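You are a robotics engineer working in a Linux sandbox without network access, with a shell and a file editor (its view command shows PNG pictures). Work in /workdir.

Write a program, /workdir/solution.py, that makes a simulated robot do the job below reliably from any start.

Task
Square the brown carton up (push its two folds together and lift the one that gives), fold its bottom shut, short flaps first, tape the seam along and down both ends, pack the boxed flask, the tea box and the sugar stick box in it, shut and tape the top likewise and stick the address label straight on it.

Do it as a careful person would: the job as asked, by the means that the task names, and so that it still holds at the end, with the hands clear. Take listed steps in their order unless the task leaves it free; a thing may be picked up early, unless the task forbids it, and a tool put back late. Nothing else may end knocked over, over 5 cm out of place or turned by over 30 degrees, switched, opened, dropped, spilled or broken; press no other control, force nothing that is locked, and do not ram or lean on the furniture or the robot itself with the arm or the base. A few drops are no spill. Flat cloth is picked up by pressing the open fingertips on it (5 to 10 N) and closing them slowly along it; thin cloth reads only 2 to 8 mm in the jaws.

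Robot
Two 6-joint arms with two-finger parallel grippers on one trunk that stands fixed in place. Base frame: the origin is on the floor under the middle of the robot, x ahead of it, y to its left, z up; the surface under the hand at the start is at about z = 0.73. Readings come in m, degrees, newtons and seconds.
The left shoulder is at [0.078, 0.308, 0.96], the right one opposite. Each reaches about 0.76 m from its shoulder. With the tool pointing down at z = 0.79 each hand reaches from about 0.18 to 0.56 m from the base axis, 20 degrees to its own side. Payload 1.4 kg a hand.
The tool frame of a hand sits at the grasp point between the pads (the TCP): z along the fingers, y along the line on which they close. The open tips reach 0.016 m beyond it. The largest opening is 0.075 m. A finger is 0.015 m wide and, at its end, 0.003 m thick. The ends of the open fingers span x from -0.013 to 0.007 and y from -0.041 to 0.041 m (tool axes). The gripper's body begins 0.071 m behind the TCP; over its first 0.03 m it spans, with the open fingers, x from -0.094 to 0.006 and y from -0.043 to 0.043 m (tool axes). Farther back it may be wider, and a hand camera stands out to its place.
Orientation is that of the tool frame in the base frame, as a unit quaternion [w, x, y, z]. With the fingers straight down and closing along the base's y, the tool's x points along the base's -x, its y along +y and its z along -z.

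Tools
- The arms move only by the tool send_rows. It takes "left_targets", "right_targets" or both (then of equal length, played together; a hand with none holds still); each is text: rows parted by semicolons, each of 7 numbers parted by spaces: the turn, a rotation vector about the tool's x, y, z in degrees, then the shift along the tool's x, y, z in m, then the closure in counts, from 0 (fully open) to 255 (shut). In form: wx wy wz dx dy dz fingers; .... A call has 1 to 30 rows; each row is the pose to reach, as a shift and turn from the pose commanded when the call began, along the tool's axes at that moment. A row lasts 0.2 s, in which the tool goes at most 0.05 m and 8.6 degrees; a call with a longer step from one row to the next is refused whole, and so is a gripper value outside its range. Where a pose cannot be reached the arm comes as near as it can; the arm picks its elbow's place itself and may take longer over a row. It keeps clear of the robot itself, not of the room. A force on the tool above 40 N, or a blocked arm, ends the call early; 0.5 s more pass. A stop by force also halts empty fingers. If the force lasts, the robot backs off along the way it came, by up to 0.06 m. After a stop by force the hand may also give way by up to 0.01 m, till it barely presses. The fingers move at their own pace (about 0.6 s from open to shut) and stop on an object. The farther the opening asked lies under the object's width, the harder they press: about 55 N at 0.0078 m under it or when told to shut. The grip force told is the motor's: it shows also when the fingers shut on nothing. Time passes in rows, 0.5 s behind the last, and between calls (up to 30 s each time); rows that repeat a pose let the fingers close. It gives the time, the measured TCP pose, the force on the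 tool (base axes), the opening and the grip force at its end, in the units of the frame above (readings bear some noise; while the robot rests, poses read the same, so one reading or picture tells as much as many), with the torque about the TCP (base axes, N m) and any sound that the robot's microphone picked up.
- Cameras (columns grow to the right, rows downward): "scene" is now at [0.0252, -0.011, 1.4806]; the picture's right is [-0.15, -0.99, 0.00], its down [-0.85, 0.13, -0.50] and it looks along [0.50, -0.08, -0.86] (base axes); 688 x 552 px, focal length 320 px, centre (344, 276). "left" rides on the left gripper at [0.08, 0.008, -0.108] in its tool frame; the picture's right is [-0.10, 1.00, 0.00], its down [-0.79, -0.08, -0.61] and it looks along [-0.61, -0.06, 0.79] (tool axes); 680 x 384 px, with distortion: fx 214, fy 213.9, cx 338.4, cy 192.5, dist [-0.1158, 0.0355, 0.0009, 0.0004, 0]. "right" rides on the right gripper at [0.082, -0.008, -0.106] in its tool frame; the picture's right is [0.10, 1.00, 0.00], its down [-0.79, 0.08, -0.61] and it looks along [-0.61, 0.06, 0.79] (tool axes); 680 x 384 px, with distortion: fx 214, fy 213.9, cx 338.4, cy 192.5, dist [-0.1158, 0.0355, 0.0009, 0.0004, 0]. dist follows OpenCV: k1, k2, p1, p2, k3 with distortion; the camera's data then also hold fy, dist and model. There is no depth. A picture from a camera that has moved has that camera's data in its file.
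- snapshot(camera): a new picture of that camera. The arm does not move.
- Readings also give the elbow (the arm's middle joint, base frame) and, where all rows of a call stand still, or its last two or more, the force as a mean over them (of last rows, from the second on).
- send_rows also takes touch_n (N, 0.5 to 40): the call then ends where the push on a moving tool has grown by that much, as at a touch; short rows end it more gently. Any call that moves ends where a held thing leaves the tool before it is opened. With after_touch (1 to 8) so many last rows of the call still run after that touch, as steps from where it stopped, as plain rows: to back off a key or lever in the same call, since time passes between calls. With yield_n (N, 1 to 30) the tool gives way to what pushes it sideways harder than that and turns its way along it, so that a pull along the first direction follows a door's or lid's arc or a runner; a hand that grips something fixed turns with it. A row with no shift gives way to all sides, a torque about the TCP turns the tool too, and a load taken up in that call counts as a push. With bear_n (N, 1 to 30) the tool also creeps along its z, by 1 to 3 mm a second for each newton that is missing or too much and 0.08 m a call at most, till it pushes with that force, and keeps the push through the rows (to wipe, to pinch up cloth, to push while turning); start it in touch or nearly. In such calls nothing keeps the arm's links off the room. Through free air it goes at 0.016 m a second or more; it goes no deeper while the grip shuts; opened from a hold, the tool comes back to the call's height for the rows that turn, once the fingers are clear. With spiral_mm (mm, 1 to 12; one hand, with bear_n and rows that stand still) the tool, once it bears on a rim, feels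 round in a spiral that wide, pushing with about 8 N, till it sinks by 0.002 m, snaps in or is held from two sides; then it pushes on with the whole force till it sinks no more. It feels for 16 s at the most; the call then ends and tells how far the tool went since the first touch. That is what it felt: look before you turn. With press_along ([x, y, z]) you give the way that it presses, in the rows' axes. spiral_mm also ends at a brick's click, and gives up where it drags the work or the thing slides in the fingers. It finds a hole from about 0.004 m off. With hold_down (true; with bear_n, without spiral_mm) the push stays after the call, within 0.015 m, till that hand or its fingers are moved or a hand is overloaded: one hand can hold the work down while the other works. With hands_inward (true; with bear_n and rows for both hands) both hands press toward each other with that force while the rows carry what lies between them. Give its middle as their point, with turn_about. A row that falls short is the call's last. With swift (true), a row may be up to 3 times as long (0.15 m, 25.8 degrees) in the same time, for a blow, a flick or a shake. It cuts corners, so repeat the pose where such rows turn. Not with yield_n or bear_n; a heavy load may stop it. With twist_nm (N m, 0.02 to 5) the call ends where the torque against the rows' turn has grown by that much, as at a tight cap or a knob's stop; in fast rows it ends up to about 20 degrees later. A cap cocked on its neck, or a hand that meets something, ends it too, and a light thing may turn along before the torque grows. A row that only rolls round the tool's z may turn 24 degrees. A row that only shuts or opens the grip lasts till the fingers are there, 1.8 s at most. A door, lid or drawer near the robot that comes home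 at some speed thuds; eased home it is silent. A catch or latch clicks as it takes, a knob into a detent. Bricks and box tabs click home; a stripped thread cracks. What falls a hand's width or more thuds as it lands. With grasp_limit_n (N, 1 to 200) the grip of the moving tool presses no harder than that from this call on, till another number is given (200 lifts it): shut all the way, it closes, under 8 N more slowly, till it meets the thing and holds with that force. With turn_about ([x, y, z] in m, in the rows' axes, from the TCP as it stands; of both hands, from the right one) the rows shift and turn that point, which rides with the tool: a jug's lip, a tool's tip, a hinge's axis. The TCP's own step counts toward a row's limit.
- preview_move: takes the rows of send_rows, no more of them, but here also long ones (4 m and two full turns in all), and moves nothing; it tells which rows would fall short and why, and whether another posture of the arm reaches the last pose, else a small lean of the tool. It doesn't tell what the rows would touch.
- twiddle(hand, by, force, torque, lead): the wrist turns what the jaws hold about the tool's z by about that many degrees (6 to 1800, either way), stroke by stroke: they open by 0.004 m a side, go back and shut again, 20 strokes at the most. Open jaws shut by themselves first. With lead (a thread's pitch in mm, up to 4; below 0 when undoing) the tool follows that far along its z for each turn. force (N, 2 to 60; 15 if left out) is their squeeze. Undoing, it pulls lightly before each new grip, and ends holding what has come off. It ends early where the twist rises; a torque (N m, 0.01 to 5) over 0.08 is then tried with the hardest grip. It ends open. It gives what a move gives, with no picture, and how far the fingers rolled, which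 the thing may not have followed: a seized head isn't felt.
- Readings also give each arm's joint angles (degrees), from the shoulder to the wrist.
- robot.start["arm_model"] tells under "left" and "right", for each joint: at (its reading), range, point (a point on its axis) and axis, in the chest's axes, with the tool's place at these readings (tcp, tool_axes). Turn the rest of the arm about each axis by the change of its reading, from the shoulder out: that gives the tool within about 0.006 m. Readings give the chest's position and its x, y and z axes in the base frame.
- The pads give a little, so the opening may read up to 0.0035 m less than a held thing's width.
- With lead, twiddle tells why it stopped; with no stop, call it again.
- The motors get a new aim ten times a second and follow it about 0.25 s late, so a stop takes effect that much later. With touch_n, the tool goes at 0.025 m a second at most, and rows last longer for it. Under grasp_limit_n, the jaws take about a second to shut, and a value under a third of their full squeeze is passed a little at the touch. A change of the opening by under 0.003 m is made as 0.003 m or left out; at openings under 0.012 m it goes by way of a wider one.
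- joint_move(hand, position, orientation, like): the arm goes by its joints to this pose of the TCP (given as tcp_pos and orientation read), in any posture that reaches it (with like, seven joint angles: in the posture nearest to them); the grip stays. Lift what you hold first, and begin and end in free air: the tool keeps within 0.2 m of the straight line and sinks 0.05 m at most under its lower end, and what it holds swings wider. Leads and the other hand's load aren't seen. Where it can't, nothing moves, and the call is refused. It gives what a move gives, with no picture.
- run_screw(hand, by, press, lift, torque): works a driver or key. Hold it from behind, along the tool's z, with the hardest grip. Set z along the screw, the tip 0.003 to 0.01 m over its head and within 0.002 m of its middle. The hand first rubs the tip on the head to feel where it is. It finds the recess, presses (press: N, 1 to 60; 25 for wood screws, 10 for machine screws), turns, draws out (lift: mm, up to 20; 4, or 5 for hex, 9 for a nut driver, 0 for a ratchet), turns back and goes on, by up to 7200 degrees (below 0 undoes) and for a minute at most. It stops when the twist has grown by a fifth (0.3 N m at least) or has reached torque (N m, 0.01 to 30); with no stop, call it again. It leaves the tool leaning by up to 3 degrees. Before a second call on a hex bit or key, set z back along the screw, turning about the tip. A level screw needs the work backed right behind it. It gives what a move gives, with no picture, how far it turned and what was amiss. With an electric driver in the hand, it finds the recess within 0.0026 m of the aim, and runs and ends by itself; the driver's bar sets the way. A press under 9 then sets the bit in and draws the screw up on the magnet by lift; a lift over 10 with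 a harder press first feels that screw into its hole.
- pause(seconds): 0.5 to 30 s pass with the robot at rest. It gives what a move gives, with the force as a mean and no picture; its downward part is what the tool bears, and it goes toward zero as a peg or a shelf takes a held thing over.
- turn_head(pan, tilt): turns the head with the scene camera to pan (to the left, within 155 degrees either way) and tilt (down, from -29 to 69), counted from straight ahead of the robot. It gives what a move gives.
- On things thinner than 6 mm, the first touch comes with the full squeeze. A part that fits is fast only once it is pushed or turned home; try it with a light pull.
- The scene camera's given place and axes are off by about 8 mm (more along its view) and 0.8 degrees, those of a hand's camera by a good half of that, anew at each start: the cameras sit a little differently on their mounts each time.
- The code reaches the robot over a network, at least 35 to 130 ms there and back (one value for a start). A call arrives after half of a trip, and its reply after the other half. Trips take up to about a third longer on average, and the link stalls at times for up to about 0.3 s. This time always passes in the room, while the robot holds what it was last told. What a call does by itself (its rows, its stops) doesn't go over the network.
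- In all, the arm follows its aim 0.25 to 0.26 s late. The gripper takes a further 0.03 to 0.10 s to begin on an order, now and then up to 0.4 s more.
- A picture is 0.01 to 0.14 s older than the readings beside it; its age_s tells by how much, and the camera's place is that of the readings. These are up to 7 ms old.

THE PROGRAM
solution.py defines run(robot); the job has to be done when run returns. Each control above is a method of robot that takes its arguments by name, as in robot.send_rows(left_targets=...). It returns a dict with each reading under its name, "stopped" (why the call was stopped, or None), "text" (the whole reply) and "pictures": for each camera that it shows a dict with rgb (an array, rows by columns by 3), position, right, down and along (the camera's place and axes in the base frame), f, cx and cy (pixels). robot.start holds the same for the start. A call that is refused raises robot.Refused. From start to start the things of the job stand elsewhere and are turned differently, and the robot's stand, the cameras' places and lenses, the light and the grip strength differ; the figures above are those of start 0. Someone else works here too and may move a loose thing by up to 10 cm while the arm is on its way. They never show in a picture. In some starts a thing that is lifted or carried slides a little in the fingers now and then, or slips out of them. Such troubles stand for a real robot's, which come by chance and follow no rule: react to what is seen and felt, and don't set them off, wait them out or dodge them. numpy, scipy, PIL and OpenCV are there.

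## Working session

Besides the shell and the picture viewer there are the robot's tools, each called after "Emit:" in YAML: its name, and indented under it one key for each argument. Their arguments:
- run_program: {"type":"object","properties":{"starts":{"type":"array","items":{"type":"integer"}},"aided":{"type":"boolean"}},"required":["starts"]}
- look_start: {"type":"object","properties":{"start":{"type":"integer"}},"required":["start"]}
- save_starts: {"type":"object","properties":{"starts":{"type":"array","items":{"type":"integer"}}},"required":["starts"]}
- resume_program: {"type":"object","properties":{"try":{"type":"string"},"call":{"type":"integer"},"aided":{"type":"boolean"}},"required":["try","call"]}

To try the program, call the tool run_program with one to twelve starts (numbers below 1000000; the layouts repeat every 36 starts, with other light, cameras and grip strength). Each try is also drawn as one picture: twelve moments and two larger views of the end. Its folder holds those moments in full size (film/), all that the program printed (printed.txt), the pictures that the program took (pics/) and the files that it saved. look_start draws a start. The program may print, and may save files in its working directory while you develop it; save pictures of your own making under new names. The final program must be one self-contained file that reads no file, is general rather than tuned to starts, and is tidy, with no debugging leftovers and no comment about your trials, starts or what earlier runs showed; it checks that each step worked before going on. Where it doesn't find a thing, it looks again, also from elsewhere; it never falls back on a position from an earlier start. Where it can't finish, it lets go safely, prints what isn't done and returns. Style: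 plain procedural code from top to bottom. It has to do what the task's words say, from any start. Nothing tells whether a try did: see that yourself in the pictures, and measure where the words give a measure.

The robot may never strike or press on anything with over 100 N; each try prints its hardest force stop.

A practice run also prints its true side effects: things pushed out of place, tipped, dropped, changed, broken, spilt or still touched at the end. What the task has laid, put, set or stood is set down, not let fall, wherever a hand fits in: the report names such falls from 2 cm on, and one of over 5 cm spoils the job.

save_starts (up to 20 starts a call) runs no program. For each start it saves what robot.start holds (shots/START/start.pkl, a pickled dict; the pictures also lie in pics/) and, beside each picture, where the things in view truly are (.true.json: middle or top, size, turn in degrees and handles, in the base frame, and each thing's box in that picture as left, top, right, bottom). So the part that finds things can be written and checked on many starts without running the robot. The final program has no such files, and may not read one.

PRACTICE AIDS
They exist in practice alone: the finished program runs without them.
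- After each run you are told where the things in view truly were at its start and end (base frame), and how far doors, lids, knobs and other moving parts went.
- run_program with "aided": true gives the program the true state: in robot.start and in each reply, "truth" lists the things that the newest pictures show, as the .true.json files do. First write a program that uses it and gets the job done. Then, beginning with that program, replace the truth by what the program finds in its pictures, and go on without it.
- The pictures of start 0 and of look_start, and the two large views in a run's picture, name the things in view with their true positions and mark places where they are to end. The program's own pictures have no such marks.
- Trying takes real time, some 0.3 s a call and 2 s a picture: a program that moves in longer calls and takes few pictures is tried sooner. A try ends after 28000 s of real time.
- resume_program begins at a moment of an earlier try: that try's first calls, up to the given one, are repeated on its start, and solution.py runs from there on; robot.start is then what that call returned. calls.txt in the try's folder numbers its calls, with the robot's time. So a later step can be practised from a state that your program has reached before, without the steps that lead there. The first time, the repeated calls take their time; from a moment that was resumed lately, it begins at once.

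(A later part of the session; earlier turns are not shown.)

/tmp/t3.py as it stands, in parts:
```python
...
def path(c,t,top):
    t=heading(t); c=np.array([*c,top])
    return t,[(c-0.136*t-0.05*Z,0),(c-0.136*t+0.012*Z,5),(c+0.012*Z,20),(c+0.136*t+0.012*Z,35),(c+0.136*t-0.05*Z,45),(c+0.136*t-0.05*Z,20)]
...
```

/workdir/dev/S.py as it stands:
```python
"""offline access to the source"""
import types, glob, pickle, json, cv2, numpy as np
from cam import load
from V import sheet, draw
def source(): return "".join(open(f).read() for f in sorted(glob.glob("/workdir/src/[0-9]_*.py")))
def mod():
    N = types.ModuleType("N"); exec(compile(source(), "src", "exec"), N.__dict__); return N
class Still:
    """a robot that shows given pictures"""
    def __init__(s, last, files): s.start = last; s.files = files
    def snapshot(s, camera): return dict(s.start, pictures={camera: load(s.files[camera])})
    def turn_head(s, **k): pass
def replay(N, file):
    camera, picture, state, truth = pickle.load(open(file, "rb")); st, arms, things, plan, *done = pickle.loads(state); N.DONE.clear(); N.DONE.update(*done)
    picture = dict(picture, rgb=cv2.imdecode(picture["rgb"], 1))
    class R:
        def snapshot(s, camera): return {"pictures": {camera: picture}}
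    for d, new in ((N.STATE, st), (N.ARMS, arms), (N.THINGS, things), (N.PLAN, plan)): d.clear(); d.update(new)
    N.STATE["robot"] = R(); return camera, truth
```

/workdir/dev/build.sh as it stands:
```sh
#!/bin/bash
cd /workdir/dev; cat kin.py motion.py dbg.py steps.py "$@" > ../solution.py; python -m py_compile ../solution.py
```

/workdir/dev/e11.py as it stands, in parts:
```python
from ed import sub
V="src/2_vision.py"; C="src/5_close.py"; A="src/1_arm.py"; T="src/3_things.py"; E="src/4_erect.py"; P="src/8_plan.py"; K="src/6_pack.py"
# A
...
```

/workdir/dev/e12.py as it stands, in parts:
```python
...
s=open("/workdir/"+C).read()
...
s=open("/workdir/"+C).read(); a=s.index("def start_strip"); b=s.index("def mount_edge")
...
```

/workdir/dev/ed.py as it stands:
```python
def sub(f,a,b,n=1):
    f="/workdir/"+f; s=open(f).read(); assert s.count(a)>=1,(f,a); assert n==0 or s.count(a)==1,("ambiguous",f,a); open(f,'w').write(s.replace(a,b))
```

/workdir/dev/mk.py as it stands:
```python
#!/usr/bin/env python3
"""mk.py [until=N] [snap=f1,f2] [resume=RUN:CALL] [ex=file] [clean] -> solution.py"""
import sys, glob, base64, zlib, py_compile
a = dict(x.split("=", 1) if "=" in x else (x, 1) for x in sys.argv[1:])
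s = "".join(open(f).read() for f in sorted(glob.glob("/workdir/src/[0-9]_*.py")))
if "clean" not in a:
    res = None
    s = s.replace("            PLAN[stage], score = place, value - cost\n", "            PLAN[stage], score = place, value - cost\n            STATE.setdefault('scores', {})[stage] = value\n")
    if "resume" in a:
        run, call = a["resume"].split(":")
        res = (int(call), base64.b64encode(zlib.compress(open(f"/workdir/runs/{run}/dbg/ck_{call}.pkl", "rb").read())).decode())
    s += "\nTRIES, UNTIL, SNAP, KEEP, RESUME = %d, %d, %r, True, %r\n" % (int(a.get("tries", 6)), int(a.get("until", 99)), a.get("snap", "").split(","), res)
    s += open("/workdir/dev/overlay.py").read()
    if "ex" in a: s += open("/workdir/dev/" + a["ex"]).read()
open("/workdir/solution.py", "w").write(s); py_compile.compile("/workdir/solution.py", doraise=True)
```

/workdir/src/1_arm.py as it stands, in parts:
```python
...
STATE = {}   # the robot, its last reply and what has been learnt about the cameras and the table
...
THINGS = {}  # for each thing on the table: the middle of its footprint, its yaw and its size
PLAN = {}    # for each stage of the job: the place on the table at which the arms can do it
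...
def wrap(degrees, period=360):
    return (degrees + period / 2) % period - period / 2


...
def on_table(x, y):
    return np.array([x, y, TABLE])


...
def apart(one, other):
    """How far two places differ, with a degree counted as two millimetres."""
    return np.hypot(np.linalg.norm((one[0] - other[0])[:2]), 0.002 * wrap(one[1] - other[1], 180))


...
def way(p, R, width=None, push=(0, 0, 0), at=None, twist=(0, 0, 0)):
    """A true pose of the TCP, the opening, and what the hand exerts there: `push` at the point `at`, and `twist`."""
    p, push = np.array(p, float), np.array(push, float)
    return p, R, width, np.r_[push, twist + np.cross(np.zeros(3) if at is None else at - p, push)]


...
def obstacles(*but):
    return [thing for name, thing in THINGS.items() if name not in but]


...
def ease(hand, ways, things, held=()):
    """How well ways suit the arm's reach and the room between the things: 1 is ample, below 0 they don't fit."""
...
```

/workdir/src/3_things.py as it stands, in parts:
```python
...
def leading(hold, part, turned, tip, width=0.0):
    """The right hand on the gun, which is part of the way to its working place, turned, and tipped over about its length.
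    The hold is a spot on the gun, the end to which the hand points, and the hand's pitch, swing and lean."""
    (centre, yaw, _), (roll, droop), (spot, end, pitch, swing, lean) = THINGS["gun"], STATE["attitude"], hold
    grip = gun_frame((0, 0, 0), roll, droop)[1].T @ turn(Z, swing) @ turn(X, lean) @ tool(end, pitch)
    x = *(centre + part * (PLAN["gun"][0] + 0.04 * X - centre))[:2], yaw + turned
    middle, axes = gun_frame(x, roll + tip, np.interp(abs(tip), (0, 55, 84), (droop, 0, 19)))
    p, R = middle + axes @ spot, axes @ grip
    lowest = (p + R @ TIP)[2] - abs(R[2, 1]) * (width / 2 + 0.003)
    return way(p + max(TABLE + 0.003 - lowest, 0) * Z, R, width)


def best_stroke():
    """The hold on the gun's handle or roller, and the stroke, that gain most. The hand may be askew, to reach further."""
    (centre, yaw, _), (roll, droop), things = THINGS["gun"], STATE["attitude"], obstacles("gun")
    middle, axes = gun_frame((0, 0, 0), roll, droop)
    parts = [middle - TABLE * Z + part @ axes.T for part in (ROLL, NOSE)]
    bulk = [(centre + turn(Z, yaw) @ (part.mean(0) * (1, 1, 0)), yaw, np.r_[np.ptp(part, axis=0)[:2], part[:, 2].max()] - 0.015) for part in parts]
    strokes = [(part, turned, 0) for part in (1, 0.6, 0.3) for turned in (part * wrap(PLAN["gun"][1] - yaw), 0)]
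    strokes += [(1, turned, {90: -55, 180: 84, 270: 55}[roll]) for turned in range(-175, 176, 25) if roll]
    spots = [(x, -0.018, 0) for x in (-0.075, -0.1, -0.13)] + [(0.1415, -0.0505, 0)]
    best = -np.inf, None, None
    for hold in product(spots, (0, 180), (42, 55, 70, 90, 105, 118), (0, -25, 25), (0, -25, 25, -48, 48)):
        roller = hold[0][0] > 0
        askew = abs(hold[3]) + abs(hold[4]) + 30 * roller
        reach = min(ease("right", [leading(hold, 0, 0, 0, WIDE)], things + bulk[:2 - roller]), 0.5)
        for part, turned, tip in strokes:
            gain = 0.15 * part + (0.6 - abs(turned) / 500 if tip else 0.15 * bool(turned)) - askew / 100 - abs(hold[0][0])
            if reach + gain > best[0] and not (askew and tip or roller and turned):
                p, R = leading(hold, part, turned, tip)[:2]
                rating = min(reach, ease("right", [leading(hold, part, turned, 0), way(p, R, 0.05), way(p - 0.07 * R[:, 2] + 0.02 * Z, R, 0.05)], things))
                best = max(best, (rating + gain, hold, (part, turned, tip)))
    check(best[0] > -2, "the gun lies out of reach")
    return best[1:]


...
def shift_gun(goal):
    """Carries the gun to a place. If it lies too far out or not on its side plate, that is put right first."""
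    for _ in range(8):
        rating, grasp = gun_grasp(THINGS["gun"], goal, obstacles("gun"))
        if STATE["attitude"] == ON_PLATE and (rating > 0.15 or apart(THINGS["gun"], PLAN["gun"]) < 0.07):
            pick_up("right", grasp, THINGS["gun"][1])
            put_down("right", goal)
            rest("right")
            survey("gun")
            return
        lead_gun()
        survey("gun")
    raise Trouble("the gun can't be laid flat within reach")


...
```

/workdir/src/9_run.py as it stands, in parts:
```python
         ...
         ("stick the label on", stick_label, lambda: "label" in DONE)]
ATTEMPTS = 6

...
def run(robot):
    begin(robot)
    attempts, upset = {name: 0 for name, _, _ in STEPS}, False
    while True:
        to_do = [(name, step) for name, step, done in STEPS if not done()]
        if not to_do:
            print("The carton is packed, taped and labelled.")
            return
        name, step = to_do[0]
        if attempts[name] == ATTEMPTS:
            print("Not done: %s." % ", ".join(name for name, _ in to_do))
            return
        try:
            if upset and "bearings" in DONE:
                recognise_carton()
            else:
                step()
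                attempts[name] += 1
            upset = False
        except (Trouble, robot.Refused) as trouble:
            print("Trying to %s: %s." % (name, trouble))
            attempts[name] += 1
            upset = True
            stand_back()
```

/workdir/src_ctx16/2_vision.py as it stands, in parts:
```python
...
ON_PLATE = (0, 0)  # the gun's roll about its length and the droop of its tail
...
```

```bash
cd /workdir && export OMP_NUM_THREADS=1 OPENBLAS_NUM_THREADS=1; python3 - <<'EOF'
import sys; sys.path.insert(0,'dev')
from ed import sub
f="src/3_things.py"
sub(f,'''    strokes = [(part, turned, 0) for part in (1, 0.6, 0.3) for turned in (part * wrap(PLAN["gun"][1] - yaw), 0)]
''','''    wanted = wrap(PLAN["gun"][1] - yaw)
    strokes = [(part, turned, 0) for part in (1, 0.6, 0.3) for turned in (part * wanted, part * (wanted - 360 * np.sign(wanted)), 0)
               if abs(turned) < 225 and abs(wrap(wanted - turned)) < abs(wanted) + 1]
''')
sub(f,'''                rating = min(reach, ease("right", [leading(hold, part, turned, 0), way(p, R, 0.05), way(p - 0.07 * R[:, 2] + 0.02 * Z, R, 0.05)], things))
''','''                ways = [leading(hold, k * part, k * turned, 0) for k in (1, 0.5, 0.25, 0.75)]
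                rating = min(reach, ease("right", ways + [way(p, R, 0.05), way(p - 0.07 * R[:, 2] + 0.02 * Z, R, 0.05)], things))
''')
sub(f,'''        if STATE["attitude"] == ON_PLATE and (rating > 0.15 or apart(THINGS["gun"], PLAN["gun"]) < 0.07):
''','''        at_hand = apart(THINGS["gun"], PLAN["gun"]) < 0.07 and abs(wrap(THINGS["gun"][1] - PLAN["gun"][1])) < 90
        if STATE["attitude"] == ON_PLATE and (rating > 0.15 or at_hand):
''')
f="src/9_run.py"
sub(f,"ATTEMPTS = 6","ATTEMPTS = 9")
sub(f,'''        name, step = to_do[0]
        if attempts[name] == ATTEMPTS:
''','''        name, step = to_do[0]
        if step is return_gun and attempts[name] == ATTEMPTS:
            name, step = to_do[-1]
        if attempts[name] == ATTEMPTS:
''')
EOF
cat > /tmp/d.py <<'EOF'
import sys,time; sys.path.insert(0,'/workdir/dev')
from S import *
N=mod(); f=sorted(glob.glob("/workdir/runs/122_start98/dbg/look_*.pkl"))[-8]; replay(N,f)
N.THINGS["carton"] = (N.on_table(0.467, -0.225), -29, (0.247, 0.177, 0.105))
for att in (N.ON_PLATE,(180,4),(270,22)):
  for yaw in (-170,-131,-90,-50,130,167):
    N.THINGS["gun"]=(N.on_table(0.483,-0.496),yaw,(0.307,0.125,0.058)); N.STATE["attitude"]=att
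    t=time.time(); h,s=N.best_stroke(); r=N.ease("right",[N.leading(h,k*s[0],k*s[1],0) for k in np.linspace(0,1,9)],N.obstacles("gun"))
    print(att,yaw,h,np.round(s,1),"ease %.2f"%r,"%.1fs"%(time.time()-t))
EOF
python3 /tmp/d.py; sed -n 1,131p src/4_erect.py; cat src/6_pack.py; grep -n "def run" -A40 dev/overlay.py | head -60
```

```text
(0, 0) -170 ((-0.075, -0.018, 0), 180, 55, 0, 0) [   1. -125.    0.] ease 1.00 0.4s
(0, 0) -131 ((-0.075, -0.018, 0), 0, 90, 0, 0) [  1. 196.   0.] ease 0.50 0.4s
(0, 0) -90 ((-0.075, -0.018, 0), 0, 90, 0, 0) [  1. 155.   0.] ease 0.64 0.5s
(0, 0) -50 ((-0.075, -0.018, 0), 0, 70, 0, 0) [  1. 115.   0.] ease 1.00 0.3s
(0, 0) 130 ((-0.075, -0.018, 0), 180, 55, 0, 0) [  1. -65.   0.] ease 1.00 0.3s
(0, 0) 167 ((-0.075, -0.018, 0), 180, 55, 0, 0) [   1. -102.    0.] ease 1.00 0.4s
(180, 4) -170 ((-0.075, -0.018, 0), 180, 70, 0, 0) [   1. -125.    0.] ease 1.00 0.5s
(180, 4) -131 ((-0.13, -0.018, 0), 0, 105, 0, 0) [ 1 50 84] ease 0.40 0.7s
(180, 4) -90 ((-0.075, -0.018, 0), 0, 90, 0, 0) [ 1 25 84] ease 0.07 0.5s
(180, 4) -50 ((-0.13, -0.018, 0), 0, 105, 0, 0) [  1 -25  84] ease 0.95 0.7s
(180, 4) 130 ((-0.075, -0.018, 0), 180, 70, 0, 0) [  1. -65.   0.] ease 1.00 0.5s
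(180, 4) 167 ((-0.075, -0.018, 0), 180, 70, 0, 0) [   1. -102.    0.] ease 1.00 0.5s
(270, 22) -170 ((-0.075, -0.018, 0), 180, 70, -25, 0) [   1. -125.    0.] ease 1.00 0.4s
(270, 22) -131 ((-0.075, -0.018, 0), 0, 70, 0, 0) [ 1  0 55] ease 0.08 0.5s
(270, 22) -90 ((-0.13, -0.018, 0), 0, 90, 0, 0) [ 1  0 55] ease -0.00 0.5s
(270, 22) -50 ((-0.075, -0.018, 0), 0, 42, 0, 0) [ 1  0 55] ease 1.00 0.4s
(270, 22) 130 ((-0.075, -0.018, 0), 180, 70, -25, 0) [  1. -65.   0.] ease 1.00 0.4s
(270, 22) 167 ((-0.075, -0.018, 0), 180, 70, -25, 0) [   1. -102.    0.] ease 1.00 0.4s
# ---------------------------------------------------------------- squaring and turning the carton

# The flat carton gives only to a push right at the level of its creases. Each hand gets an edge of a fingertip to that
# level by standing its other finger on the table.
SPAN = 0.41
LEFT_EDGE = np.array([0, -0.003, 0.016])
RIGHT_EDGE = np.array([0, 0.0128, 0.016])
FOR_TURNING = {"left": (-0.035, 0.16, 0.008, -50), "right": (0, -0.08, 0.013, 0)}
FOR_SLIDING = {"right": (0, 0, 0.012, 0)}
SKID = {"lying": (0.018, -0.01, 0), "on end": (-0.014, 0, 0)}  # how far a carton slides, ahead and to the left, as it comes to stand


def at_left_fold(flat, out=0.0, rise=0.0, push=0.0, down=0.0):
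    centre, yaw = flat[:2]
    v, R = heading(yaw + 90), tool(yaw - 68, 50, -90)
    edge = centre + (SPAN / 2 + out) * v + (0.0037 + rise) * Z
    return way(edge - R @ LEFT_EDGE, R, 0, -push * v - down * Z, edge)


def at_right_fold(flat, span, tilt, push=0.0, down=0.0, rise=0.0):
    """The finger's edge `span` from the left fold, on a line tilted up from the table, pushing toward that fold."""
    centre, yaw = flat[:2]
    v, R = heading(yaw + 90), tool(yaw + 68, 67, 90)
    edge = centre + (SPAN / 2 - span * cos(tilt)) * v + (0.01 + span * sin(tilt) + rise) * Z
    return way(edge - R @ RIGHT_EDGE, R, 0.019, push * (cos(tilt) * v - sin(tilt) * Z) - down * Z, edge)


def opened_to(flat, angle):
    """The side of the right hand's shut fingers leads the lifted fold to where the walls stand at this angle."""
    centre, yaw = flat[:2]
    v, lean = heading(yaw + 90), np.interp(angle, (60, 105, 125), (5, 33, 40))
    across, up = 0.237 + 0.167 * cos(angle), 0.167 * sin(angle)
    slope = np.interp(angle, (90, 120), (np.degrees(np.arctan2(up, across)), 85))
    R = turn(Z, yaw) @ turn(X, -lean) @ turn(Y, -np.interp(lean, (20, 40), (8, 22))) @ tool(0, 90)
    point = centre + (SPAN / 2 - across) * v + (0.008 + up) * Z
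    return way(point - R @ [0, 0.007, 0.006], R, 0, 3 * (cos(slope) * v - sin(slope) * Z), point)


def tube_of(flat):
    return flat[0] + 0.1 * heading(flat[1] + 90), flat[1]


def turning_ease(places, things):
    return min(ease(hand, [dragging(place, spot, rise) for place in places for rise in (0, 0.06)], things) for hand, spot in FOR_TURNING.items())


def squaring_zone(flat):
    return flat[0] + 0.055 * heading(flat[1] + 90), flat[1], (0.273, SPAN + 0.11, 0.18)


def squaring_ratings(things):
    """What a place for squaring is rated by: the room for the carton, for each hand, and for standing it up afterwards."""
    def pushed(place):
        return place[0] + 0.018 * heading(place[1] + 90), place[1]

    def left(flat):
        return [at_left_fold(flat, 0, 0, 6, 5), at_left_fold(flat, 0.07, 0.06), at_left_fold(flat, 0.14, 0.18)]

    def right(flat):
        return [at_right_fold(flat, SPAN + 0.035, 0), at_right_fold(flat, SPAN, 20, 18), opened_to(flat, 105), opened_to(flat, 145)]

    return (lambda place: clear(squaring_zone(place), things, 0.08),
            lambda place: ease("left", left(pushed(place)), things), lambda place: ease("right", right(pushed(place)), things),
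            lambda place: standing_ease("lying", tube_of(place), PLAN["shut bottom up"], things)[0])


def pop_open(flat):
    """Pushes the two folds together and lifts the right one till the walls part.
    Returns where the carton then lies, and how far out the left hand stands."""
    yaw, v = flat[1], heading(flat[1] + 90)
    flat, clear_of = (flat[0] + 0.018 * v, yaw), SPAN + 0.035
    travel("left", at_left_fold(flat, 0, 0.06))
    travel("right", at_right_fold(flat, clear_of, 0, rise=0.06))
    confirm_carton()
    follow({"left": [at_left_fold(flat, 0, 0.015)], "right": [at_right_fold(flat, clear_of, 0, rise=0.015)]}, speed=0.1, grasp_limit_n=200)
    trim(*HANDS)
    follow({"left": [at_left_fold(flat), at_left_fold(flat, down=5)],
            "right": [at_right_fold(flat, clear_of, 0), at_right_fold(flat, clear_of, 0, down=2.5)]}, speed=0.04)
    rise = lag("right")[2]
    move("right", at_right_fold(flat, SPAN, 0, 1, 0.5, rise), at_right_fold(flat, SPAN, 0, 8, 1, rise), speed=0.04)
    fold = point_of("right", RIGHT_EDGE) + SPAN * v
    out = (point_of("left", LEFT_EDGE) - fold) @ v
    check(-0.015 < out < 0.025, "the fingers aren't at the folds")
    flat = (flat[0] + ((fold - flat[0]) @ v - SPAN / 2) * v, yaw)
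    follow({"left": [at_left_fold(flat, out, 0, 3, 5)] * 4, "right": [at_right_fold(flat, SPAN, tilt, 9, -0.5) for tilt in (2, 8, 14, 20)]}, speed=0.1)
    for push in range(11, 28, 2):
        follow({"left": [at_left_fold(flat, out, 0, 0.4 * push, 4)] * 6, "right": [at_right_fold(flat, SPAN, 20, push, -0.5)] * 6}, speed=0.08)
        if np.linalg.norm(point_of("right", RIGHT_EDGE) - fold) < SPAN - 0.02:
            return flat, out
    follow({"left": [at_left_fold(flat, out, 0, 2, 4)] * 3, "right": [at_right_fold(flat, SPAN, tilt, 7) for tilt in (20, 10, 0)]}, speed=0.1)
    raise Trouble("the folds don't give")


def over_fold(flat, out, first):
    """Leads the lifted fold on from the angle `first` to well past square, so that it springs back to about square."""
    angles = np.linspace(first, 102, 6)
    follow({"left": [at_left_fold(flat, out, 0, 2, 3)] * 6, "right": [opened_to(flat, angle) for angle in angles]}, speed=0.06)
    move("left", at_left_fold(flat, out + 0.003), at_left_fold(flat, 0.07, 0.06), at_left_fold(flat, 0.14, 0.18))
    THINGS.pop("flat", None)
    note_carton("lying", (flat[0] + 0.085 * heading(flat[1] + 90), flat[1]))
    move("right", *[opened_to(flat, angle) for angle in (*range(115, 146, 10), 145, *range(140, 80, -10))], speed=0.06)
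    p, R = pose("right")
    move("right", way(p - 0.05 * heading(flat[1] + 90) + 0.05 * Z, R), speed=0.08)
    rest(*HANDS)
    recognise_carton()


def slide_flat(goal, spots):
    drag(THINGS["flat"], goal, spots, 5)
    THINGS["flat"] = (*goal, THINGS["flat"][2])
    rest(*HANDS)
    survey("flat")


def place_flat():
    """Slides the flat carton to where it is squared, if need be by way of a place where both hands reach it to turn it."""
    (centre, yaw), roomy = PLAN["square"], PLAN["turn"][0]
    for _ in range(7):
        flat, things = THINGS["flat"], obstacles("flat")
        if abs(flat[1] - yaw) > 5:
            goals = [(spot, yaw) for spot in (centre, roomy) if turning_ease((flat, (spot, yaw)), things) > -0.1]
            slide_flat(*((goals[0], FOR_TURNING) if goals else ((roomy, flat[1]), FOR_SLIDING)))
        else:
            PLAN.pop("square at this yaw", None)
            goal = choose("square at this yaw", *centre[:2], flat[1], (0,), *squaring_ratings(things), span=0.03, step=0.01)
            now, then = (min(rating(place) for rating in squaring_ratings(things)) for place in (flat, goal))
            if now > min(then - 0.2, 0.5):
                return
            slide_flat(goal, FOR_SLIDING)


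# ---------------------------------------------------------------- packing

# The boxes lie side by side along the seam. For each: where it is grasped, its middle along the carton, where across it
# the box comes down, pushes to make room and ends, and the tilt that keeps the hand off the wall.
LANES = {"flask": (0.015, 0.02, (0.035, 0.054, 0.051), 22), "tea": (0.035, 0.003, (-0.015, 0.007, 0.003), 14),
         "sugar": (0.022, 0.05, (-0.056, -0.037, -0.054), -18)}


def packing_grasp(name):
    return box_grasp(name, 55, LANES[name][0])


def packing_yaw(name, things):
    """How well the left hand can take a box for packing, and the box's yaw counted from the end that suits."""
    centre, yaw, _ = things[name]
    others = [thing for other, thing in things.items() if other != name]
    return max((grasp_ease("left", packing_grasp(name), (centre, turned), others), turned) for turned in (wrap(yaw), wrap(yaw + 180)))


def in_carton(grasp, size, place, along, across, rise, tilt, width=0.0, borne=1.0):
    """A box whose middle is over this place in the carton, and its lowest edge `rise` over the floor."""
    axes = turn(Z, place[1] - 90) @ turn(X, tilt)
    low = size[1] / 2 * sin(abs(tilt)) + size[2] / 2 * cos(tilt)
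    middle = on_table(*place[0][:2]) + turn(Z, place[1]) @ [across, -along, 0.0075 + low + rise]
    return holding(grasp, middle - axes[:, 2] * size[2] / 2, axes, width, borne)


def packing_ease(place, things):
    ways = []
    for name, (ahead, along, (_, _, across), tilt) in LANES.items():
        size = BOXES[name][0]
        grasp = (name, np.array([ahead, 0, size[2]]), tool(0, 55))
        ways += [in_carton(grasp, size, place, along, 0, 0.21, 0), in_carton(grasp, size, place, along, across, 0, tilt)]
    return ease("left", ways, things)


def pack(name):
    prepare(name)
    if name in DONE:
        return
    for _ in range(2):
        if packing_ease(THINGS["carton"], obstacles("carton")) < 0 and apart(THINGS["carton"], PLAN["pack"]) > 0.03:
            tow(PLAN["pack"])
    grasp, (_, along, (first, pushed, last), tilt) = packing_grasp(name), LANES[name]
    pick_up("left", grasp, packing_yaw(name, THINGS)[1])
    place, size = find_carton(), ARMS["left"]["source"][2]

    def at(*stage):
        return in_carton(grasp, size, place, along, *stage)

    travel("left", at(0, 0.225, 0))
    confirm_carton()
    move("left", at(0, 0.2, 0), speed=0.06)
    trim("left")
    try:
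        move("left", at(0, 0.13, 0), at(first / 2, 0.09, tilt / 2), speed=0.08)
        for nearer in (0, 0.012, 0.024):
            move("left", at(first - nearer, 0.06, tilt), at(first - nearer, 0.01, tilt), speed=0.06)
            if lag("left")[2] < 0.018:
                break
        move("left", at(pushed - nearer, 0.01, tilt), at(last - nearer, 0.006, tilt), speed=0.05)
        last -= nearer
        move("left", at(last, -0.004, tilt, 0, 0), speed=0.04)
        check(lag("left")[2] < 0.032, "the %s doesn't get down into the carton" % name)
        width = opening("left") + 0.007
        ARMS["left"]["held"] = []
        move("left", *[at(last, 0, tilt, width, 0)] * 3, at(last - 0.04 * sin(tilt), 0.04, tilt, width, 0), speed=0.05)
    finally:
        width = 0.0 if ARMS["left"]["held"] else 0.04
        if width:
            DONE.add(name)
        move("left", at(0, 0.1, 0, width, 0), at(0, 0.22, 0, width, 0), speed=0.12)
    rest("left")


261:def run(robot):
262-    try:
263-        if "experiment" in globals():
264-            robot = Spy(robot)
265-            begin(robot)
266-            experiment(robot)
267-        else:
268-            _run(Spy(robot))
269-    except Done:
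270-        pass
271-    except Exception:
272-        log("Traceback", [(f.name, f.lineno) for f in traceback.extract_tb(sys.exc_info()[2])], repr(sys.exc_info()[1]))
273-        print(traceback.format_exc()[-100:])
274-    log("END real %.0fs" % (time.time() - T0))
```

```bash
cd /workdir && python3 dev/unused.py; python3 dev/mk.py tries=9
```

```text
unused function run
undefined set()
```

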